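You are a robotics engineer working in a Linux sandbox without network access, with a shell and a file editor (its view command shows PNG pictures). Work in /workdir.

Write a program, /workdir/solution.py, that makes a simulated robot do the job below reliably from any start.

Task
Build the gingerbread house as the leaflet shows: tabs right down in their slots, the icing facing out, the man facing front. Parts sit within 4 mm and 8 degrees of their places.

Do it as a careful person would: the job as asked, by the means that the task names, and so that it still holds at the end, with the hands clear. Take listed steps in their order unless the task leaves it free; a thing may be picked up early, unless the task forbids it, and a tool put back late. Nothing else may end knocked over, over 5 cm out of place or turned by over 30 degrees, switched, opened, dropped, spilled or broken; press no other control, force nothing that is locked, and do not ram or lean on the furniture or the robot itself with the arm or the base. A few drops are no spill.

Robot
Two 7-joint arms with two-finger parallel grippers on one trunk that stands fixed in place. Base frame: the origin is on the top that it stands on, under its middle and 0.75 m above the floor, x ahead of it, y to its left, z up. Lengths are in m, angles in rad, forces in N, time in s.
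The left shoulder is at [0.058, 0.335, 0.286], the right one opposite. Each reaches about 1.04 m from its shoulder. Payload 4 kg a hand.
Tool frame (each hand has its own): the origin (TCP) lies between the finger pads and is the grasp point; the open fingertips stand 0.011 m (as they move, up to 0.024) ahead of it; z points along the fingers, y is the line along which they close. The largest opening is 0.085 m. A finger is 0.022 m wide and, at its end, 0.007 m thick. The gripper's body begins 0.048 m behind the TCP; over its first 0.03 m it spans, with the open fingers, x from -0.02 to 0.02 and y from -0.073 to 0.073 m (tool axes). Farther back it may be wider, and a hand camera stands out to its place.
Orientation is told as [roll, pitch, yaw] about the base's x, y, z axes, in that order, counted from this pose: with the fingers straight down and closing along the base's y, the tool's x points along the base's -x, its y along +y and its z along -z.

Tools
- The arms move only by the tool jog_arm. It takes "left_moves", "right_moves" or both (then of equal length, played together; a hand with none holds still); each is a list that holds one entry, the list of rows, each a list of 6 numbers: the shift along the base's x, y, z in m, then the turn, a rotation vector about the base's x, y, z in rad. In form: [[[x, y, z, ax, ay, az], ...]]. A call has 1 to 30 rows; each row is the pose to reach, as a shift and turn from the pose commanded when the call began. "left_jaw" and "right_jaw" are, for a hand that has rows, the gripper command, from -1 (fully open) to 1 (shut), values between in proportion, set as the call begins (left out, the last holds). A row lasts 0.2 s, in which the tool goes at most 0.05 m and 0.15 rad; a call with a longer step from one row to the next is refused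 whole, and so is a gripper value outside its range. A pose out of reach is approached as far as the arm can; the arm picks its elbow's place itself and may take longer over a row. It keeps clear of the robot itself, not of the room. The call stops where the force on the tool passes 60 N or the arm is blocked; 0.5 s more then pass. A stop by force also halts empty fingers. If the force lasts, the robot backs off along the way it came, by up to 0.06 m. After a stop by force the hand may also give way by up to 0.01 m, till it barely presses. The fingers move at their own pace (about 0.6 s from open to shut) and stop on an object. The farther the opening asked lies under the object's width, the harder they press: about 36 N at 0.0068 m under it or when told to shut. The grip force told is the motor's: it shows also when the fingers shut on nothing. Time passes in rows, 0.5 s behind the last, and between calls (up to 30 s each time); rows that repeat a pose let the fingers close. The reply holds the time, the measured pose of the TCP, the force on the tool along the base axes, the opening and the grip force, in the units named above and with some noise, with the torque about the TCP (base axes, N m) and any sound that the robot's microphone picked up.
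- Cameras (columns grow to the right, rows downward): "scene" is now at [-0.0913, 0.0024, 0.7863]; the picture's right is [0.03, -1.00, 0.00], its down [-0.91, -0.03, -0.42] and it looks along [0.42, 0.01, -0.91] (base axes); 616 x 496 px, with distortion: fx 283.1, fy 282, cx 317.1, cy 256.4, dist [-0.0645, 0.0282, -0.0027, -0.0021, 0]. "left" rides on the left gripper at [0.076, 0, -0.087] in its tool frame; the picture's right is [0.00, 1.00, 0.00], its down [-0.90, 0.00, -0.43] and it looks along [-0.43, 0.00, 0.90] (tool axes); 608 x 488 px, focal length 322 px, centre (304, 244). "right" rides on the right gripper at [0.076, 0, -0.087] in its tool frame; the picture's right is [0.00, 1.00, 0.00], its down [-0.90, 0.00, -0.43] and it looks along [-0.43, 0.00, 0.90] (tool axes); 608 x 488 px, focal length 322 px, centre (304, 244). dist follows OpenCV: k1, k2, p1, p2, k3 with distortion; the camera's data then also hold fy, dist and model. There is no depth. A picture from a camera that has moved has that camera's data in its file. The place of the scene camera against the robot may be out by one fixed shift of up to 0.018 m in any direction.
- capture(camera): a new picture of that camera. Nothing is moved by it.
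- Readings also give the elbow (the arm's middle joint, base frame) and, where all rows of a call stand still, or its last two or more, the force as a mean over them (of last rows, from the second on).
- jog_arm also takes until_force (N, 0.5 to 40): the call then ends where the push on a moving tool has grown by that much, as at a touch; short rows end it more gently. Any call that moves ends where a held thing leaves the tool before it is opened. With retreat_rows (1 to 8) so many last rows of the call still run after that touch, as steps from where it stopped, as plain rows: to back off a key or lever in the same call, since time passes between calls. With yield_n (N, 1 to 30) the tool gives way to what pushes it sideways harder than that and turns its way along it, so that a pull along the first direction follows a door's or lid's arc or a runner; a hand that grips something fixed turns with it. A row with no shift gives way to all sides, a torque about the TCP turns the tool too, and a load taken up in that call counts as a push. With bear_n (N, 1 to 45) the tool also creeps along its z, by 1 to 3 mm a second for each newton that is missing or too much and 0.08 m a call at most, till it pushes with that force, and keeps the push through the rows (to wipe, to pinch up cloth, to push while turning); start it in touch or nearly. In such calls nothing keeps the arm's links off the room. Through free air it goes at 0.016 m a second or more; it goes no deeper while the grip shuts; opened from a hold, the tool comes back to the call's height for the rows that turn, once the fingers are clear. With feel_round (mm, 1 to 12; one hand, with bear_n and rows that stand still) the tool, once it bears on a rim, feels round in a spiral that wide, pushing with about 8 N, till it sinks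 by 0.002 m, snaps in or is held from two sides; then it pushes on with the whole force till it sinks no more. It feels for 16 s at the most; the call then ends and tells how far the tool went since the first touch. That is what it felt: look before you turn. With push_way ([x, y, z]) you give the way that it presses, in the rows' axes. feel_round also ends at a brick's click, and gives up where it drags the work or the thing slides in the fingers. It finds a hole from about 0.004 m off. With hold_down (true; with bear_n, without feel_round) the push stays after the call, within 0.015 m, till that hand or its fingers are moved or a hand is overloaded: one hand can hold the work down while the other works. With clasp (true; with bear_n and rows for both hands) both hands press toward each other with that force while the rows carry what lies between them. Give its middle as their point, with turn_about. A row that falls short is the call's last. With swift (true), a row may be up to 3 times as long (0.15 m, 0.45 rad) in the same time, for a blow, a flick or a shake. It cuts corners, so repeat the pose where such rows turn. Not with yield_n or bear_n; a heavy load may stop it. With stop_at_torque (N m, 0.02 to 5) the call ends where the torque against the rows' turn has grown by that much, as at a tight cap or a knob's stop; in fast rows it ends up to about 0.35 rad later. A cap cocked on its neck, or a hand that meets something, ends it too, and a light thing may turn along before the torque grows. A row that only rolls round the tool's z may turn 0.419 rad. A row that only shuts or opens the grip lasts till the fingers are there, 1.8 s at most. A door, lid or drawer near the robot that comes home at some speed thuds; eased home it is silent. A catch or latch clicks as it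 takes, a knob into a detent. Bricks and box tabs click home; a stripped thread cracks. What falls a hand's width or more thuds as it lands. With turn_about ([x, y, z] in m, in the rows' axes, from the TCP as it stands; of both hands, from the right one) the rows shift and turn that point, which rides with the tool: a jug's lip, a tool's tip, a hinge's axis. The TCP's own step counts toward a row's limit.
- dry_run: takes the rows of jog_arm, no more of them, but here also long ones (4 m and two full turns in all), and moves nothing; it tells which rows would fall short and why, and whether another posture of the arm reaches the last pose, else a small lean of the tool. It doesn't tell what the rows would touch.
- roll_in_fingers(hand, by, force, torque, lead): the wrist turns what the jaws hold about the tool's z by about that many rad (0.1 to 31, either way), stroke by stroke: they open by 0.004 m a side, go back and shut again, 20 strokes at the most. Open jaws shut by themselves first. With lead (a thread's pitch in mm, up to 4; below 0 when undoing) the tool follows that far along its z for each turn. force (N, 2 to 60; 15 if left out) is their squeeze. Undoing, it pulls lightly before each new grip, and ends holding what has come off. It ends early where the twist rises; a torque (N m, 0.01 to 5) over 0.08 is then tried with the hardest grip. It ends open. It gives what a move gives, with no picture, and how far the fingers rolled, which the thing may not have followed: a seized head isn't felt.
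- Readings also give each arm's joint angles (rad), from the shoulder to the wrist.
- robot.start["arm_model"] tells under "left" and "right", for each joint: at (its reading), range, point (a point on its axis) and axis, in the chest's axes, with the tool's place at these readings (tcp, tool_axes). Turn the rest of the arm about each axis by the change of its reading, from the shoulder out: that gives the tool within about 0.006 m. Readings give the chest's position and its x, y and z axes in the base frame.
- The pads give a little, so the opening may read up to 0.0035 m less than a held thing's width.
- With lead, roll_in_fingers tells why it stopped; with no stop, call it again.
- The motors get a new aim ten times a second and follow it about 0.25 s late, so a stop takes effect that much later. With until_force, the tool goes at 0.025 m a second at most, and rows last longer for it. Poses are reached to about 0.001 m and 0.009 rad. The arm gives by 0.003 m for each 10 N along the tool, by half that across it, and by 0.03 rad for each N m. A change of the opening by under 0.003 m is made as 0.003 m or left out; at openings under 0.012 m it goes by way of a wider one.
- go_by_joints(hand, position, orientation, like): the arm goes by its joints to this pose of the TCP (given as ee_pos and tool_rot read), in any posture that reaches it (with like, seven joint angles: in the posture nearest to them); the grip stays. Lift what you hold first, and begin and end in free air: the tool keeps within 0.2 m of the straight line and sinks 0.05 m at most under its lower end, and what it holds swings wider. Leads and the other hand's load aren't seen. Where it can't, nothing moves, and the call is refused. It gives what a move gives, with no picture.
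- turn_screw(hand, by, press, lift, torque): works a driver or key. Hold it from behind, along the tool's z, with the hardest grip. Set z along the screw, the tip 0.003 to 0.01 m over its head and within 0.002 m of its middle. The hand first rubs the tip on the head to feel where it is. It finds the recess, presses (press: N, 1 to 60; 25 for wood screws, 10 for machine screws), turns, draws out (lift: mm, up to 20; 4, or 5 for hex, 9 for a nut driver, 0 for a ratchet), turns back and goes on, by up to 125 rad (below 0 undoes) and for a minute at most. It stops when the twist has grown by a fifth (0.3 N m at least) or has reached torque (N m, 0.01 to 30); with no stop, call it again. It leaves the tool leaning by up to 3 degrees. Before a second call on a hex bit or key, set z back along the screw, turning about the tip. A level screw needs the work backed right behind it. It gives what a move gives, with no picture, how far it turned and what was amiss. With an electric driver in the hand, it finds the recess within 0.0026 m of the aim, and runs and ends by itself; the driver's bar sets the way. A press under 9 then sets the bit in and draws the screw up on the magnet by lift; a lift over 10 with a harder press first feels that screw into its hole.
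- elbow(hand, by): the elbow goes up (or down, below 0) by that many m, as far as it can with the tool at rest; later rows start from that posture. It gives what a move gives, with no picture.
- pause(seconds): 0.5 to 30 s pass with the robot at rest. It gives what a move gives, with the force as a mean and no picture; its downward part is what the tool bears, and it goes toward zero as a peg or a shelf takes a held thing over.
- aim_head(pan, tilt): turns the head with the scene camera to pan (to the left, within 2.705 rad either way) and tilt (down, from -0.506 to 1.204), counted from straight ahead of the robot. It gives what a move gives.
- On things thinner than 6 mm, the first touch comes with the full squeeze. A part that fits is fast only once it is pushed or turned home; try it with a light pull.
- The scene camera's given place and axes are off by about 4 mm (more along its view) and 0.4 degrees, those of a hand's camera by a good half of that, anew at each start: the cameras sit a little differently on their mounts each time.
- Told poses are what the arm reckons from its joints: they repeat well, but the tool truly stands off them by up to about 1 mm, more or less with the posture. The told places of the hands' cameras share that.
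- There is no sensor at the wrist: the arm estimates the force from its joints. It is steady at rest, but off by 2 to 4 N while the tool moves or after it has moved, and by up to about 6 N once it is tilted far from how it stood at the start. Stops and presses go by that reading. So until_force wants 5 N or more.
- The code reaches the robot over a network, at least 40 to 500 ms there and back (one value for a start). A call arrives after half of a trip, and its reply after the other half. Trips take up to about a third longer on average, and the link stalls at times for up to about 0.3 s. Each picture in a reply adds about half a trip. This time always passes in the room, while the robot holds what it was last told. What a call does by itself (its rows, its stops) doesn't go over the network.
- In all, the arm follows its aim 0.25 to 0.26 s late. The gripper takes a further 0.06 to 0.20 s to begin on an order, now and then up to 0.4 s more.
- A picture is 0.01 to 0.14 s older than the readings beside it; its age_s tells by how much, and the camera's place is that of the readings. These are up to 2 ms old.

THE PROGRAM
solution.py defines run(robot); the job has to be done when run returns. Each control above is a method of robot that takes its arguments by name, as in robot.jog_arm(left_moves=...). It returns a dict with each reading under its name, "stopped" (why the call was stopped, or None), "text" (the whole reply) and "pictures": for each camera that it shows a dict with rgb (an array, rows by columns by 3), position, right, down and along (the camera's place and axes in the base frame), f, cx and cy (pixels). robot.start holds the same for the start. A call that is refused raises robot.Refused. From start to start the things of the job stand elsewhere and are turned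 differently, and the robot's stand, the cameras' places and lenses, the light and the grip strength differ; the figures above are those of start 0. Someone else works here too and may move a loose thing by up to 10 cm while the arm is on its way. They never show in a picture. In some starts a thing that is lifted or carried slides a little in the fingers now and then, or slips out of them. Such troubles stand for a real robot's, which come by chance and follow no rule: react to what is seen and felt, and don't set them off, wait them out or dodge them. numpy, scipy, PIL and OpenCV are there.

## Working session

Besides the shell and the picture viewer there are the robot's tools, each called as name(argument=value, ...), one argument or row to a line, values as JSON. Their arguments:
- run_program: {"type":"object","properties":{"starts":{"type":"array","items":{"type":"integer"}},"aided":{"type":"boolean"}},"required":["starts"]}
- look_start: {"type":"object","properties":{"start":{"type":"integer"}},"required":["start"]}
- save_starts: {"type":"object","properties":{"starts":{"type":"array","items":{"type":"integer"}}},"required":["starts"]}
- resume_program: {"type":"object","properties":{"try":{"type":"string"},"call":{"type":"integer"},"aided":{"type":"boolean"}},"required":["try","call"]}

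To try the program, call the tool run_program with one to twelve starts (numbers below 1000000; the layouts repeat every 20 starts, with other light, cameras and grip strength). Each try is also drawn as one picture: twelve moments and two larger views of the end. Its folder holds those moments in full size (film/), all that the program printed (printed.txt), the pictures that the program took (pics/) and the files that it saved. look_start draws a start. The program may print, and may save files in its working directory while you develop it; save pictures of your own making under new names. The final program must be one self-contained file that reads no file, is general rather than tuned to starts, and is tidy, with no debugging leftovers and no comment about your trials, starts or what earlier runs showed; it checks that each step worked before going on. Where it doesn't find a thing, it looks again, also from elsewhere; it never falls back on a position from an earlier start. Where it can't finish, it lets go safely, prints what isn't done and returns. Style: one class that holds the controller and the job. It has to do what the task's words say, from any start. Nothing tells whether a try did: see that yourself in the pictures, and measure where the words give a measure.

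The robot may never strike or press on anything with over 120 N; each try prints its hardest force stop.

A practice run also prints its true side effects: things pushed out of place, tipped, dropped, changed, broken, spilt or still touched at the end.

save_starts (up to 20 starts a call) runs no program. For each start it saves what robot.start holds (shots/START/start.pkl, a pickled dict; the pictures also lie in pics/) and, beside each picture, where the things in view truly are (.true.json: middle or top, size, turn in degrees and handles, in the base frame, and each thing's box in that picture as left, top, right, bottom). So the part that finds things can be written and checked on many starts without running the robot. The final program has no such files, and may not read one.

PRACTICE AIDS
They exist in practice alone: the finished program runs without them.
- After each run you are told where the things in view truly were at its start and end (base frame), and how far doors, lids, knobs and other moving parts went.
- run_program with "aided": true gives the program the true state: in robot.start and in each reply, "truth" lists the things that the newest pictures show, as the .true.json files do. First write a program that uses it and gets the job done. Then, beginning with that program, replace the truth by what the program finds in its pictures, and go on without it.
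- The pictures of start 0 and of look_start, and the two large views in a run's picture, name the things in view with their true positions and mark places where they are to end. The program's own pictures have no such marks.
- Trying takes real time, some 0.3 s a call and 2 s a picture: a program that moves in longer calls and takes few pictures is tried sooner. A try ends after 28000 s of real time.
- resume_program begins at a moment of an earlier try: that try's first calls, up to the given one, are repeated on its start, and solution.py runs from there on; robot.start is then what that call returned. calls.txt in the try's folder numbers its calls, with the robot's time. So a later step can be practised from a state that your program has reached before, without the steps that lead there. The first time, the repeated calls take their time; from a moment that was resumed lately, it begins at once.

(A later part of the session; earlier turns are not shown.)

run_program(
  starts=[190,191,192,193,194,195,196,197,198,199],
)

```text
start 190: the program ran to its end; ended at 2252 s after 943 calls; force stops 0; side effects: none; picture: runs/026_start190/film.png
truly, at the start (base frame, m): door gable middle [0.263, -0.143, 0.076], turned 45.0 degrees; window gable middle [0.173, -0.053, 0.076], turned 45.0 degrees; gingerbread wall middle [0.581, 0.204, 0.043], turned 45.0 degrees; gingerbread wall middle [0.507, 0.278, 0.043], turned 45.0 degrees; gingerbread fir middle [0.315, -0.251, 0.054], turned 45.0 degrees; gingerbread fir middle [0.704, 0.152, 0.054], turned 45.0 degrees; gingerbread man middle [0.376, -0.192, 0.05], turned 45.0 degrees; gingerbread roof middle [0.121, -0.197, 0.05], turned 135.0 degrees; gingerbread roof middle [0.646, 0.328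, 0.05], turned -45.0 degrees; candy stick middle [0.524, -0.057, 0.02], turned 45.0 degrees; lollipop middle [0.643, 0.092, 0.049], turned 45.0 degrees; lollipop middle [0.76, 0.209, 0.049], turned 45.0 degrees; gingerbread leaflet middle [0.227, 0.239, 0.133], turned 46.0 degrees; gingerbread ground middle [0.407, 0.053, 0.019], turned 45.0 degrees; gingerbread work board middle [0.435, 0.032, 0.013], turned 45.0 degrees; spinner lid middle [0.503, 0.649, 0.156], turned to -0.0 degrees (shut 0.0, open 100.0)
truly, at the end (base frame, m): door gable middle [0.359, -0.109, 0.026], turned -2.0 degrees; window gable middle [0.173, -0.053, 0.076], turned 45.0 degrees; gingerbread wall middle [0.354, 0.031, 0.046], turned -46.0 degrees; gingerbread wall middle [0.507, 0.278, 0.043], turned 45.0 degrees; gingerbread fir middle [0.315, -0.251, 0.054], turned 45.0 degrees; gingerbread fir middle [0.519, 0.07, 0.058], turned -135.0 degrees; gingerbread man middle [0.376, -0.192, 0.05], turned 47.0 degrees; gingerbread roof middle [0.121, -0.197, 0.05], turned 135.0 degrees; gingerbread roof middle [0.646, 0.328, 0.05], turned -45.0 degrees; candy stick middle [0.524, -0.057, 0.02], turned 45.0 degrees; lollipop middle [0.458, 0.147, 0.052], turned 45.0 degrees; gingerbread ground middle [0.406, 0.053, 0.019], turned 45.0 degrees; gingerbread leaflet middle [0.227, 0.239, 0.133], turned 46.0 degrees; gingerbread work board middle [0.435, 0.032, 0.013], turned 45.0 degrees
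truly, parts that move: spinner lid turns from 0 (shut) to 100 (open) degrees: -0 at the start, -0 to -0 on the way, -0 at the end; spinner basket turns from 0 (shut) to 360 (open) degrees: -0 at the start, -0 to -0 on the way, -0 at the end
door gable: it has slipped out of the fingers
door gable: it has slipped out of the fingers
door gable: it has slipped out of the fingers
door gable: it has slipped out of the fingers
door gable: it has slipped out of the fingers
door gable: it has slipped out of the fingers
door gable: it has slipped out of the fingers
door gable: it has slipped out of the fingers
door gable: it has slipped out of the fingers
FAILED door gable
wall: it has slipped out of the fingers
ok wall 81
lollipop: it has slipped out of the fingers
ok lollipop 277
fir: it has slipped out of the fingers
ok fir 66
Not done: window gable, door gable, wall, roof, roof, candy stick, lollipop, man, fir
calls 943 t 2251.9 site [406.28  52.95  26.24   0.14   0.06  44.91]

start 191: the program ran to its end; ended at 1238 s after 530 calls; force stops 0; side effects: none; picture: runs/026_start191/film.png
truly, at the start (base frame, m): door gable middle [0.263, -0.143, 0.076], turned 45.0 degrees; window gable middle [0.173, -0.053, 0.076], turned 45.0 degrees; gingerbread wall middle [0.581, 0.204, 0.043], turned 45.0 degrees; gingerbread wall middle [0.507, 0.278, 0.043], turned 45.0 degrees; gingerbread fir middle [0.315, -0.251, 0.054], turned 45.0 degrees; gingerbread fir middle [0.704, 0.152, 0.054], turned 45.0 degrees; gingerbread man middle [0.376, -0.192, 0.05], turned 45.0 degrees; gingerbread roof middle [0.121, -0.197, 0.05], turned 135.0 degrees; gingerbread roof middle [0.646, 0.328, 0.05], turned -45.0 degrees; candy stick middle [0.602, -0.018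, 0.02], turned 36.0 degrees; lollipop middle [0.643, 0.092, 0.049], turned 45.0 degrees; lollipop middle [0.76, 0.209, 0.049], turned 45.0 degrees; gingerbread leaflet middle [0.216, 0.221, 0.133], turned 45.0 degrees; gingerbread ground middle [0.407, 0.053, 0.019], turned 45.0 degrees; gingerbread work board middle [0.435, 0.032, 0.013], turned 45.0 degrees; spinner lid middle [0.503, 0.649, 0.156], turned to -0.0 degrees (shut 0.0, open 100.0)
truly, at the end (base frame, m): door gable middle [0.263, -0.143, 0.076], turned 46.0 degrees; window gable middle [0.356, 0.104, 0.08], turned -135.0 degrees; gingerbread wall middle [0.354, 0.031, 0.047], turned -45.0 degrees; gingerbread wall middle [0.507, 0.279, 0.043], turned 45.0 degrees; gingerbread fir middle [0.315, -0.251, 0.054], turned 45.0 degrees; gingerbread fir middle [0.704, 0.152, 0.054], turned 45.0 degrees; gingerbread man middle [0.437, -0.029, 0.054], turned 45.0 degrees; gingerbread roof middle [0.121, -0.197, 0.05], turned 135.0 degrees; gingerbread roof middle [0.646, 0.328, 0.05], turned -45.0 degrees; candy stick middle [0.602, -0.018, 0.02], turned 36.0 degrees; lollipop middle [0.458, 0.147, 0.052], turned 45.0 degrees; gingerbread ground middle [0.407, 0.053, 0.019], turned 45.0 degrees; gingerbread leaflet middle [0.216, 0.221, 0.133], turned 45.0 degrees; gingerbread work board middle [0.435, 0.032, 0.013], turned 45.0 degrees
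truly, parts that move: spinner lid turns from 0 (shut) to 100 (open) degrees: -0 at the start, -0 to -0 on the way, -0 at the end; coffee mill crank turns from 0 (shut) to 360 (open) degrees: -0 at the start, -0 to -0 on the way, -0 at the end; spinner basket turns from 0 (shut) to 360 (open) degrees: -0 at the start, -0 to -0 on the way, -0 at the end
window gable: it has slipped out of the fingers
ok window gable 51
wall: it has slipped out of the fingers
ok wall 64
lollipop: it has slipped out of the fingers
lollipop: it has slipped out of the fingers
lollipop: the fingers found no hold on its edges
ok lollipop 205
man: it has slipped out of the fingers
man: it has slipped out of the fingers
man: the fingers found no hold on its edges
ok man 187
Not done: door gable, wall, roof, roof, candy stick, lollipop, fir, fir
calls 530 t 1237.6 site [407.16  53.81  26.68   0.09  -0.06  45.02]

start 192: the program ran to its end; ended at 891 s after 546 calls; force stops 0; side effects: none; picture: runs/026_start192/film.png
truly, at the start (base frame, m): door gable middle [0.263, -0.143, 0.076], turned 45.0 degrees; window gable middle [0.173, -0.053, 0.076], turned 45.0 degrees; gingerbread wall middle [0.581, 0.204, 0.043], turned 45.0 degrees; gingerbread wall middle [0.507, 0.278, 0.043], turned 45.0 degrees; gingerbread fir middle [0.315, -0.251, 0.054], turned 45.0 degrees; gingerbread fir middle [0.704, 0.152, 0.054], turned 45.0 degrees; gingerbread man middle [0.376, -0.192, 0.05], turned 45.0 degrees; gingerbread roof middle [0.121, -0.197, 0.05], turned 135.0 degrees; gingerbread roof middle [0.646, 0.328, 0.05], turned -45.0 degrees; candy stick middle [0.524, -0.057, 0.02], turned 45.0 degrees; lollipop middle [0.643, 0.092, 0.049], turned 45.0 degrees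; lollipop middle [0.76, 0.209, 0.049], turned 45.0 degrees; gingerbread leaflet middle [0.227, 0.232, 0.133], turned 45.0 degrees; gingerbread ground middle [0.407, 0.053, 0.019], turned 45.0 degrees; gingerbread work board middle [0.435, 0.032, 0.013], turned 45.0 degrees
truly, at the end (base frame, m): door gable middle [0.389, 0.073, 0.032], turned 81.0 degrees; window gable middle [0.173, -0.053, 0.076], turned 45.0 degrees; gingerbread wall middle [0.348, 0.03, 0.051], turned -46.0 degrees; gingerbread wall middle [0.507, 0.278, 0.043], turned 45.0 degrees; gingerbread fir middle [0.315, -0.251, 0.054], turned 45.0 degrees; gingerbread fir middle [0.519, 0.07, 0.058], turned 45.0 degrees; gingerbread man middle [0.376, -0.192, 0.05], turned 45.0 degrees; gingerbread roof middle [0.121, -0.197, 0.05], turned 135.0 degrees; gingerbread roof middle [0.646, 0.328, 0.05], turned -45.0 degrees; candy stick middle [0.524, -0.057, 0.02], turned 45.0 degrees; lollipop middle [0.312, -0.001, 0.052], turned -133.0 degrees; gingerbread ground middle [0.406, 0.053, 0.019], turned 45.0 degrees; gingerbread leaflet middle [0.227, 0.232, 0.133], turned 45.0 degrees; gingerbread work board middle [0.435, 0.032, 0.013], turned 45.0 degrees
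truly, parts that move: spinner lid turns from 0 (shut) to 100 (open) degrees: -0 at the start, -0 to -0 on the way, -0 at the end; spinner basket turns from 0 (shut) to 360 (open) degrees: -0 at the start, -0 to -0 on the way, -0 at the end
door gable: a move through free air did not arrive
ok door gable 47
wall: a move through free air did not arrive
ok wall 29
lollipop: it has slipped out of the fingers
lollipop: the fingers found no hold on its edges
ok lollipop 421
fir: a move through free air did not arrive
ok fir 26
Not done: window gable, wall, roof, roof, candy stick, lollipop, man, fir
calls 546 t 890.9 site [406.37  52.95  25.46  -0.    -0.03  45.11]

start 193: the program ran to its end; ended at 566 s after 306 calls; force stops 0; side effects: none; picture: runs/026_start193/film.png
truly, at the start (base frame, m): door gable middle [0.263, -0.143, 0.076], turned 45.0 degrees; window gable middle [0.173, -0.053, 0.076], turned 45.0 degrees; gingerbread wall middle [0.581, 0.204, 0.043], turned 45.0 degrees; gingerbread wall middle [0.507, 0.278, 0.043], turned 45.0 degrees; gingerbread fir middle [0.315, -0.251, 0.054], turned 45.0 degrees; gingerbread fir middle [0.704, 0.152, 0.054], turned 45.0 degrees; gingerbread man middle [0.376, -0.192, 0.05], turned 45.0 degrees; gingerbread roof middle [0.121, -0.197, 0.05], turned 135.0 degrees; gingerbread roof middle [0.646, 0.328, 0.05], turned -45.0 degrees; candy stick middle [0.606, 0.003, 0.02], turned 51.0 degrees; lollipop middle [0.645, 0.093, 0.049], turned 45.0 degrees; lollipop middle [0.761, 0.209, 0.049], turned 45.0 degrees; spinner lid middle [0.503, 0.649, 0.156], turned to -0.0 degrees (shut 0.0, open 100.0); spinner basket middle [0.499, 0.654, 0.08], turned to -0.0 degrees (shut 0.0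, open 360.0); nutcracker lever middle [0.174, 0.714, 0.218], turned to 95.0 degrees (shut 95.0, open 0.0); salad spinner middle [0.5, 0.667, 0.079], turned 45.0 degrees
truly, at the end (base frame, m): door gable middle [0.263, -0.143, 0.076], turned 45.0 degrees; window gable middle [0.355, 0.104, 0.08], turned -135.0 degrees; gingerbread wall middle [0.428, 0.106, 0.047], turned 135.0 degrees; gingerbread wall middle [0.507, 0.278, 0.043], turned 45.0 degrees; gingerbread fir middle [0.315, -0.251, 0.054], turned 45.0 degrees; gingerbread fir middle [0.704, 0.152, 0.054], turned 45.0 degrees; gingerbread man middle [0.437, -0.029, 0.054], turned 44.0 degrees; gingerbread roof middle [0.121, -0.197, 0.05], turned 135.0 degrees; gingerbread roof middle [0.646, 0.328, 0.05], turned -45.0 degrees; candy stick middle [0.606, 0.003, 0.02], turned 51.0 degrees; lollipop middle [0.313, 0.002, 0.052], turned 45.0 degrees; gingerbread ground middle [0.407, 0.053, 0.019], turned 45.0 degrees; gingerbread leaflet middle [0.23, 0.237, 0.133], turned 45.0 degrees; gingerbread work board middle [0.435, 0.032, 0.013], turned 45.0 degrees
truly, parts that move: spinner lid turns from 0 (shut) to 100 (open) degrees: -0 at the start, -0 to -0 on the way, -0 at the end; spinner basket turns from 0 (shut) to 360 (open) degrees: -0 at the start, -0 to -0 on the way, -0 at the end; nutcracker lever turns from 95 (shut) to 0 (open) degrees: 95 at the start, 95 to 95 on the way, 95 at the end; coffee mill crank turns from 0 (shut) to 360 (open) degrees: -0 at the start, -0 to -0 on the way, -0 at the end
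window gable: a move through free air did not arrive
ok window gable 34
wall: it has slipped out of the fingers
ok wall 61
lollipop: it has slipped out of the fingers
ok lollipop 136
man: it has slipped out of the fingers
ok man 48
Not done: door gable, wall, roof, roof, candy stick, lollipop, fir, fir
calls 306 t 566.4 site [406.45  52.94  25.81   0.05  -0.29  44.99]

start 194: the program ran to its end; ended at 2519 s after 940 calls; force stops 0; side effects: none; picture: runs/026_start194/film.png
truly, at the start (base frame, m): door gable middle [0.263, -0.143, 0.076], turned 45.0 degrees; window gable middle [0.173, -0.053, 0.076], turned 45.0 degrees; gingerbread wall middle [0.581, 0.204, 0.043], turned 45.0 degrees; gingerbread wall middle [0.507, 0.278, 0.043], turned 45.0 degrees; gingerbread fir middle [0.315, -0.251, 0.054], turned 45.0 degrees; gingerbread fir middle [0.704, 0.152, 0.054], turned 45.0 degrees; gingerbread man middle [0.376, -0.192, 0.05], turned 45.0 degrees; gingerbread roof middle [0.121, -0.197, 0.05], turned 135.0 degrees; gingerbread roof middle [0.646, 0.328, 0.05], turned -45.0 degrees; candy stick middle [0.601, -0.016, 0.02], turned -142.0 degrees; lollipop middle [0.643, 0.092, 0.049], turned 45.0 degrees; lollipop middle [0.76, 0.209, 0.049], turned 45.0 degrees; gingerbread ground middle [0.407, 0.053, 0.019], turned 45.0 degrees; gingerbread leaflet middle [0.3, 0.312, 0.133], turned 45.0 degrees; gingerbread work board middle [0.435, 0.032, 0.013], turned 45.0 degrees
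truly, at the end (base frame, m): door gable middle [0.263, -0.143, 0.076], turned 45.0 degrees; window gable middle [0.474, -0.038, 0.029], turned 9.0 degrees; gingerbread wall middle [0.428, 0.106, 0.047], turned 135.0 degrees; gingerbread wall middle [0.507, 0.278, 0.043], turned 45.0 degrees; gingerbread fir middle [0.39, -0.06, 0.058], turned -135.0 degrees; gingerbread fir middle [0.704, 0.152, 0.054], turned 45.0 degrees; gingerbread man middle [0.376, -0.192, 0.05], turned 45.0 degrees; gingerbread roof middle [0.121, -0.197, 0.05], turned 135.0 degrees; gingerbread roof middle [0.646, 0.328, 0.05], turned -45.0 degrees; candy stick middle [0.601, -0.016, 0.02], turned -141.0 degrees; lollipop middle [0.458, 0.147, 0.052], turned 45.0 degrees; gingerbread leaflet middle [0.3, 0.312, 0.133], turned 45.0 degrees; gingerbread ground middle [0.406, 0.053, 0.019], turned 45.0 degrees; gingerbread work board middle [0.435, 0.032, 0.013], turned 45.0 degrees
truly, parts that move: spinner lid turns from 0 (shut) to 100 (open) degrees: -0 at the start, -0 to -0 on the way, -0 at the end; spinner basket turns from 0 (shut) to 360 (open) degrees: -0 at the start, -0 to -0 on the way, -0 at the end; coffee mill crank turns from 0 (shut) to 360 (open) degrees: -0 at the start, -0 to -0 on the way, -0 at the end
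window gable: it has slipped out of the fingers
window gable: it has slipped out of the fingers
window gable: it has slipped out of the fingers
window gable: it has slipped out of the fingers
window gable: it has slipped out of the fingers
window gable: it has slipped out of the fingers
window gable: it has slipped out of the fingers
window gable: it has slipped out of the fingers
window gable: it has slipped out of the fingers
FAILED window gable
ok wall 21
lollipop: it has slipped out of the fingers
ok lollipop 96
fir: it has slipped out of the fingers
fir: it does not stay where it was seen
fir: it does not stay where it was seen
ok fir 326
Not done: window gable, door gable, wall, roof, roof, candy stick, lollipop, man, fir
calls 940 t 2519.3 site [407.34  53.04  24.35  -0.1    0.04  45.19]

start 195: the program ran to its end; ended at 2568 s after 1300 calls; force stops 0; side effects: none; picture: runs/026_start195/film.png
truly, at the start (base frame, m): door gable middle [0.298, -0.107, 0.076], turned 45.0 degrees; window gable middle [0.209, -0.018, 0.076], turned 45.0 degrees; gingerbread wall middle [0.616, 0.239, 0.043], turned 45.0 degrees; gingerbread wall middle [0.542, 0.314, 0.043], turned 45.0 degrees; gingerbread fir middle [0.35, -0.216, 0.054], turned 45.0 degrees; gingerbread fir middle [0.739, 0.187, 0.054], turned 45.0 degrees; gingerbread man middle [0.411, -0.157, 0.05], turned 45.0 degrees; gingerbread roof middle [0.157, -0.162, 0.05], turned 135.0 degrees; gingerbread roof middle [0.681, 0.363, 0.05], turned -45.0 degrees; candy stick middle [0.559, -0.022, 0.02], turned 45.0 degrees; lollipop middle [0.679, 0.127, 0.049], turned 45.0 degrees; lollipop middle [0.796, 0.244, 0.049], turned 45.0 degrees; gingerbread leaflet middle [0.265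, 0.272, 0.133], turned 45.0 degrees; gingerbread ground middle [0.442, 0.088, 0.019], turned 45.0 degrees; gingerbread work board middle [0.47, 0.067, 0.013], turned 45.0 degrees
truly, at the end (base frame, m): door gable middle [0.298, -0.107, 0.076], turned 45.0 degrees; window gable middle [0.506, 0.072, 0.03], turned 30.0 degrees; gingerbread wall middle [0.617, 0.239, 0.043], turned 45.0 degrees; gingerbread wall middle [0.542, 0.313, 0.043], turned 45.0 degrees; gingerbread fir middle [0.35, -0.216, 0.054], turned 45.0 degrees; gingerbread fir middle [0.739, 0.187, 0.054], turned 45.0 degrees; gingerbread man middle [0.411, -0.157, 0.05], turned 45.0 degrees; gingerbread roof middle [0.157, -0.162, 0.05], turned 135.0 degrees; gingerbread roof middle [0.681, 0.363, 0.05], turned -45.0 degrees; candy stick middle [0.559, -0.022, 0.02], turned 45.0 degrees; lollipop middle [0.498, 0.177, 0.051], turned 46.0 degrees; lollipop middle [0.796, 0.244, 0.049], turned 45.0 degrees; gingerbread ground middle [0.443, 0.088, 0.019], turned 45.0 degrees; gingerbread work board middle [0.47, 0.067, 0.013], turned 45.0 degrees; gingerbread leaflet middle [0.265, 0.272, 0.133], turned 45.0 degrees
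truly, parts that move: coffee mill crank turns from 0 (shut) to 360 (open) degrees: -0 at the start, -0 to -0 on the way, -0 at the end; spinner lid turns from 0 (shut) to 100 (open) degrees: -0 at the start, -0 to -0 on the way, -0 at the end; spinner basket turns from 0 (shut) to 360 (open) degrees: -0 at the start, -0 to -0 on the way, -0 at the end
window gable: a move through free air did not arrive
window gable: it has slipped out of the fingers
window gable: it has slipped out of the fingers
window gable: it has slipped out of the fingers
window gable: it has slipped out of the fingers
window gable: a move through free air did not arrive
window gable: it has slipped out of the fingers
window gable: it has slipped out of the fingers
window gable: it has slipped out of the fingers
FAILED window gable
wall: a move through free air did not arrive
wall: it does not go into its place
wall: it does not go into its place
wall: it does not go into its place
wall: it does not go into its place
wall: it does not go into its place
wall: it does not go into its place
wall: it does not go into its place
wall: it does not go into its place
FAILED wall
lollipop: it has slipped out of the fingers
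lollipop: it does not lie where it was seen
lollipop: it does not lie where it was seen
lollipop: it has slipped out of the fingers
lollipop: it is not in the hand
lollipop: 6.0 mm and 11 degrees out of place
lollipop: it is not in its place
lollipop: it is not in its place
reply = self.read(self.robot.jog_arm(**order))
                      ~~~~~~~~~~~~~~~~~~^^^^^^^^^
  File "solution.py", line 1584, in call
    if s.n > s.limit: raise KeyboardInterrupt('too many calls')
                      ^^^^^^^^^^^^^^^^^^^^^^^^^^^^^^^^^^^^^^^^^
KeyboardInterrupt: too many calls

calls 1301 t 2567.3 site [442.53  87.92  25.63   0.09   0.1   44.98]

start 196: the program ran to its end; ended at 707 s after 287 calls; force stops 0; side effects: none; picture: runs/026_start196/film.png
truly, at the start (base frame, m): door gable middle [0.263, -0.143, 0.076], turned 45.0 degrees; window gable middle [0.173, -0.053, 0.076], turned 45.0 degrees; gingerbread wall middle [0.581, 0.204, 0.043], turned 45.0 degrees; gingerbread wall middle [0.507, 0.278, 0.043], turned 45.0 degrees; gingerbread fir middle [0.315, -0.251, 0.054], turned 45.0 degrees; gingerbread fir middle [0.704, 0.152, 0.054], turned 45.0 degrees; gingerbread man middle [0.376, -0.192, 0.05], turned 45.0 degrees; gingerbread roof middle [0.121, -0.197, 0.05], turned 135.0 degrees; gingerbread roof middle [0.646, 0.328, 0.05], turned -45.0 degrees; candy stick middle [0.516, -0.113, 0.02], turned 10.0 degrees; lollipop middle [0.643, 0.092, 0.049], turned 45.0 degrees; lollipop middle [0.76, 0.209, 0.049], turned 45.0 degrees; gingerbread ground middle [0.407, 0.053, 0.019], turned 45.0 degrees; gingerbread leaflet middle [0.225, 0.234, 0.133], turned 45.0 degrees; gingerbread work board middle [0.435, 0.032, 0.013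], turned 45.0 degrees
truly, at the end (base frame, m): door gable middle [0.428, 0.032, 0.08], turned 45.0 degrees; window gable middle [0.173, -0.053, 0.076], turned 45.0 degrees; gingerbread wall middle [0.354, 0.031, 0.047], turned -45.0 degrees; gingerbread wall middle [0.507, 0.278, 0.043], turned 45.0 degrees; gingerbread fir middle [0.315, -0.251, 0.054], turned 45.0 degrees; gingerbread fir middle [0.704, 0.152, 0.054], turned 45.0 degrees; gingerbread man middle [0.438, -0.028, 0.054], turned 45.0 degrees; gingerbread roof middle [0.121, -0.197, 0.05], turned 135.0 degrees; gingerbread roof middle [0.646, 0.328, 0.05], turned -45.0 degrees; candy stick middle [0.516, -0.113, 0.02], turned 10.0 degrees; lollipop middle [0.312, 0.001, 0.052], turned -135.0 degrees; gingerbread ground middle [0.407, 0.053, 0.019], turned 45.0 degrees; gingerbread leaflet middle [0.225, 0.234, 0.133], turned 45.0 degrees; gingerbread work board middle [0.435, 0.032, 0.013], turned 45.0 degrees
truly, parts that move: spinner lid turns from 0 (shut) to 100 (open) degrees: -0 at the start, -0 to -0 on the way, -0 at the end; spinner basket turns from 0 (shut) to 360 (open) degrees: -0 at the start, -0 to -0 on the way, -0 at the end
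door gable: it has slipped out of the fingers
ok door gable 52
wall: it has slipped out of the fingers
ok wall 65
lollipop: it has slipped out of the fingers
ok lollipop 99
man: it has slipped out of the fingers
ok man 48
Not done: window gable, wall, roof, roof, candy stick, lollipop, fir, fir
calls 287 t 707.0 site [407.51  52.27  25.5   -0.03   0.01  45.06]

start 197: the program ran to its end; ended at 2588 s after 1300 calls; force stops 0; side effects: gh back broken; gh lolly0 broken; gh lolly0 is still touched; picture: runs/026_start197/film.png
truly, at the start (base frame, m): door gable middle [0.263, -0.143, 0.076], turned 45.0 degrees; window gable middle [0.173, -0.053, 0.076], turned 45.0 degrees; gingerbread wall middle [0.581, 0.204, 0.043], turned 45.0 degrees; gingerbread wall middle [0.507, 0.278, 0.043], turned 45.0 degrees; gingerbread fir middle [0.315, -0.251, 0.054], turned 45.0 degrees; gingerbread fir middle [0.704, 0.152, 0.054], turned 45.0 degrees; gingerbread man middle [0.376, -0.192, 0.05], turned 45.0 degrees; gingerbread roof middle [0.121, -0.197, 0.05], turned 135.0 degrees; gingerbread roof middle [0.646, 0.328, 0.05], turned -45.0 degrees; candy stick middle [0.238, -0.085, 0.02], turned -129.0 degrees; lollipop middle [0.643, 0.092, 0.049], turned 45.0 degrees; lollipop middle [0.76, 0.209, 0.049], turned 45.0 degrees; spinner lid middle [0.503, 0.649, 0.156], turned to -0.0 degrees (shut 0.0, open 100.0); spinner basket middle [0.499, 0.654, 0.08], turned to -0.0 degrees (shut 0.0, open 360.0); salad spinner middle [0.5, 0.667, 0.079], turned 45.0 degrees; nutcracker middle [0.274, 0.805, 0.041], turned 138.0 degrees
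truly, at the end (base frame, m): door gable middle [0.263, -0.142, 0.076], turned 45.0 degrees; window gable middle [0.513, -0.06, 0.024], turned 52.0 degrees; gingerbread wall middle [0.582, 0.204, 0.043], turned 45.0 degrees; gingerbread wall middle [0.507, 0.278, 0.043], turned 45.0 degrees; gingerbread fir middle [0.315, -0.251, 0.054], turned 45.0 degrees; gingerbread fir middle [0.704, 0.152, 0.054], turned 45.0 degrees; gingerbread man middle [0.388, -0.239, 0.019], turned 16.0 degrees; gingerbread roof middle [0.122, -0.197, 0.05], turned 135.0 degrees; gingerbread roof middle [0.646, 0.328, 0.05], turned -45.0 degrees; candy stick middle [0.238, -0.084, 0.02], turned -129.0 degrees; lollipop middle [0.575, 0.265, 0.02], turned -134.0 degrees; lollipop middle [0.76, 0.209, 0.049], turned 45.0 degrees; gingerbread ground middle [0.397, 0.065, 0.019], turned 40.0 degrees; gingerbread work board middle [0.435, 0.032, 0.013], turned 45.0 degrees; gingerbread leaflet middle [0.23, 0.237, 0.133], turned 45.0 degrees; spinner basket middle [0.499, 0.654, 0.08], turned to -0.0 degrees (shut 0.0, open 360.0)
truly, parts that move: spinner lid turns from 0 (shut) to 100 (open) degrees: -0 at the start, -0 to -0 on the way, -0 at the end; spinner basket turns from 0 (shut) to 360 (open) degrees: -0 at the start, -0 to -0 on the way, -0 at the end; coffee mill crank turns from 0 (shut) to 360 (open) degrees: -0 at the start, -0 to -0 on the way, -0 at the end
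window gable: it has slipped out of the fingers
window gable: it has slipped out of the fingers
window gable: it has slipped out of the fingers
window gable: it has slipped out of the fingers
window gable: it has slipped out of the fingers
window gable: it has slipped out of the fingers
window gable: the fingers found no hold on its edges
window gable: the fingers found no hold on its edges
window gable: it has slipped out of the fingers
FAILED window gable
wall: a move through free air did not arrive
wall: it does not go into its place
wall: it does not go into its place
wall: it does not go into its place
wall: it does not go into its place
wall: it does not go into its place
wall: it does not go into its place
wall: it does not go into its place
wall: it does not go into its place
FAILED wall
lollipop: it has slipped out of the fingers
lollipop: a move through free air did not arrive
lollipop: it does not go into its hole
lollipop: it is not in its place
reply = self.read(self.robot.jog_arm(**order))
                      ~~~~~~~~~~~~~~~~~~^^^^^^^^^
  File "solution.py", line 1584, in call
    if s.n > s.limit: raise KeyboardInterrupt('too many calls')
                      ^^^^^^^^^^^^^^^^^^^^^^^^^^^^^^^^^^^^^^^^^
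KeyboardInterrupt: too many calls

calls 1301 t 2588.3 site [405.99  55.24  26.22   0.04   0.01  43.85]

start 198: the program ran to its end; ended at 1240 s after 495 calls; force stops 0; side effects: none; picture: runs/026_start198/film.png
truly, at the start (base frame, m): door gable middle [0.298, -0.107, 0.076], turned 45.0 degrees; window gable middle [0.209, -0.018, 0.076], turned 45.0 degrees; gingerbread wall middle [0.616, 0.239, 0.043], turned 45.0 degrees; gingerbread wall middle [0.542, 0.314, 0.043], turned 45.0 degrees; gingerbread fir middle [0.35, -0.216, 0.054], turned 45.0 degrees; gingerbread fir middle [0.739, 0.187, 0.054], turned 45.0 degrees; gingerbread man middle [0.411, -0.157, 0.05], turned 45.0 degrees; gingerbread roof middle [0.157, -0.162, 0.05], turned 135.0 degrees; gingerbread roof middle [0.681, 0.363, 0.05], turned -45.0 degrees; candy stick middle [0.687, 0.067, 0.02], turned -154.0 degrees; lollipop middle [0.679, 0.127, 0.049], turned 45.0 degrees; lollipop middle [0.796, 0.244, 0.049], turned 45.0 degrees; gingerbread leaflet middle [0.255, 0.267, 0.133], turned 43.0 degrees; gingerbread ground middle [0.442, 0.088, 0.019], turned 45.0 degrees; gingerbread work board middle [0.47, 0.067, 0.013], turned 45.0 degrees
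truly, at the end (base frame, m): door gable middle [0.298, -0.107, 0.076], turned 45.0 degrees; window gable middle [0.365, 0.151, 0.08], turned -131.0 degrees; gingerbread wall middle [0.369, 0.079, 0.047], turned -41.0 degrees; gingerbread wall middle [0.542, 0.314, 0.043], turned 45.0 degrees; gingerbread fir middle [0.35, -0.216, 0.054], turned 45.0 degrees; gingerbread fir middle [0.739, 0.187, 0.054], turned 45.0 degrees; gingerbread man middle [0.412, -0.157, 0.05], turned 45.0 degrees; gingerbread roof middle [0.157, -0.161, 0.05], turned 135.0 degrees; gingerbread roof middle [0.681, 0.363, 0.05], turned -45.0 degrees; candy stick middle [0.687, 0.067, 0.02], turned -154.0 degrees; lollipop middle [0.57, 0.062, 0.017], turned -65.0 degrees; gingerbread ground middle [0.419, 0.104, 0.019], turned 49.0 degrees; gingerbread leaflet middle [0.255, 0.267, 0.133], turned 43.0 degrees; gingerbread work board middle [0.47, 0.067, 0.013], turned 45.0 degrees
truly, parts that move: coffee mill crank turns from 0 (shut) to 360 (open) degrees: -0 at the start, -0 to -0 on the way, -0 at the end; spinner lid turns from 0 (shut) to 100 (open) degrees: -0 at the start, -0 to -0 on the way, -0 at the end; spinner basket turns from 0 (shut) to 360 (open) degrees: -0 at the start, -0 to -0 on the way, -0 at the end
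window gable: it has slipped out of the fingers
ok window gable 44
wall: it has slipped out of the fingers
ok wall 63
lollipop: it has slipped out of the fingers
lollipop: no hand can get at it where it lies
lollipop: no hand can get at it where it lies
lollipop: no hand can get at it where it lies
lollipop: no hand can get at it where it lies
lollipop: no hand can get at it where it lies
lollipop: no hand can get at it where it lies
lollipop: no hand can get at it where it lies
lollipop: no hand can get at it where it lies
FAILED lollipop
man: it has slipped out of the fingers
man: it is not in its place
man: it has slipped out of the fingers
man: 3.8 mm and 1 degrees out of place
man: a move through free air did not arrive
man: a move through free air did not arrive
man: a move through free air did not arrive
man: a move through free air did not arrive
man: a move through free air did not arrive
FAILED man
Not done: door gable, wall, roof, roof, candy stick, lollipop, lollipop, man, fir, fir
calls 495 t 1239.6 site [437.81  88.71  25.29   0.03   0.02  49.1 ]

start 199: the program ran to its end; ended at 1751 s after 900 calls; force stops 0; side effects: none; picture: runs/026_start199/film.png
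truly, at the start (base frame, m): door gable middle [0.263, -0.143, 0.076], turned 45.0 degrees; window gable middle [0.173, -0.053, 0.076], turned 45.0 degrees; gingerbread wall middle [0.581, 0.204, 0.043], turned 45.0 degrees; gingerbread wall middle [0.507, 0.278, 0.043], turned 45.0 degrees; gingerbread fir middle [0.315, -0.251, 0.054], turned 45.0 degrees; gingerbread fir middle [0.704, 0.152, 0.054], turned 45.0 degrees; gingerbread man middle [0.376, -0.192, 0.05], turned 45.0 degrees; gingerbread roof middle [0.121, -0.197, 0.05], turned 135.0 degrees; gingerbread roof middle [0.646, 0.328, 0.05], turned -45.0 degrees; candy stick middle [0.469, -0.141, 0.02], turned 9.0 degrees; lollipop middle [0.643, 0.092, 0.049], turned 45.0 degrees; lollipop middle [0.76, 0.209, 0.049], turned 45.0 degrees; gingerbread ground middle [0.407, 0.053, 0.019], turned 45.0 degrees; gingerbread leaflet middle [0.23, 0.237, 0.133], turned 45.0 degrees; gingerbread work board middle [0.435, 0.032, 0.013], turned 45.0 degrees
truly, at the end (base frame, m): door gable middle [0.263, -0.143, 0.076], turned 45.0 degrees; window gable middle [0.438, 0.008, 0.03], turned -110.0 degrees; gingerbread wall middle [0.465, 0.124, 0.031], turned 120.0 degrees; gingerbread wall middle [0.38, 0.09, 0.031], turned 94.0 degrees; gingerbread fir middle [0.315, -0.251, 0.054], turned 45.0 degrees; gingerbread fir middle [0.517, 0.072, 0.058], turned 45.0 degrees; gingerbread man middle [0.376, -0.192, 0.05], turned 45.0 degrees; gingerbread roof middle [0.121, -0.197, 0.05], turned 135.0 degrees; gingerbread roof middle [0.646, 0.328, 0.05], turned -45.0 degrees; candy stick middle [0.464, -0.17, 0.02], turned -5.0 degrees; lollipop middle [0.309, 0.004, 0.052], turned 45.0 degrees; gingerbread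 ground middle [0.403, 0.055, 0.019], turned 45.0 degrees; gingerbread leaflet middle [0.231, 0.244, 0.133], turned 44.0 degrees; gingerbread work board middle [0.435, 0.032, 0.013], turned 45.0 degrees
truly, parts that move: coffee mill crank turns from 0 (shut) to 360 (open) degrees: -0 at the start, -0 to -0 on the way, -0 at the end; spinner lid turns from 0 (shut) to 100 (open) degrees: -0 at the start, -0 to -0 on the way, -0 at the end; spinner basket turns from 0 (shut) to 360 (open) degrees: -0 at the start, -0 to -0 on the way, -0 at the end
window gable: it has slipped out of the fingers
window gable: it has slipped out of the fingers
window gable: it has slipped out of the fingers
window gable: it has slipped out of the fingers
window gable: it has slipped out of the fingers
window gable: it has slipped out of the fingers
window gable: it has slipped out of the fingers
window gable: it has slipped out of the fingers
window gable: it has slipped out of the fingers
FAILED window gable
wall: it has slipped out of the fingers
wall: it is nowhere to be seen
wall: it does not go into its place
wall: it does not go into its place
wall: it does not go into its place
wall: it does not go into its place
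wall: it does not go into its place
wall: it does not go into its place
wall: it has slipped out of the fingers
FAILED wall
lollipop: it has slipped out of the fingers
ok lollipop 142
fir: it has slipped out of the fingers
ok fir 44
Not done: window gable, door gable, wall, wall, roof, roof, candy stick, lollipop, man, fir
calls 900 t 1750.8 site [402.93  55.81  25.63   0.19   0.1   44.94]
```

```bash
cd /workdir; ls; wc -l src/*.py solution.py; ls runs | tail -15
```

```text
__pycache__
build.py
dev
m0.png
m1.png
m2.png
pics
runs
shots
solution.py
src
start0
tab.py
   570 src/a_vision.py
   982 src/b_job.py
   112 src/z_debug.py
  1674 solution.py
  3338 total
024_start186
024_start187
024_start188
024_start189
025_start178
026_start190
026_start191
026_start192
026_start193
026_start194
026_start195
026_start196
026_start197
026_start198
026_start199
```

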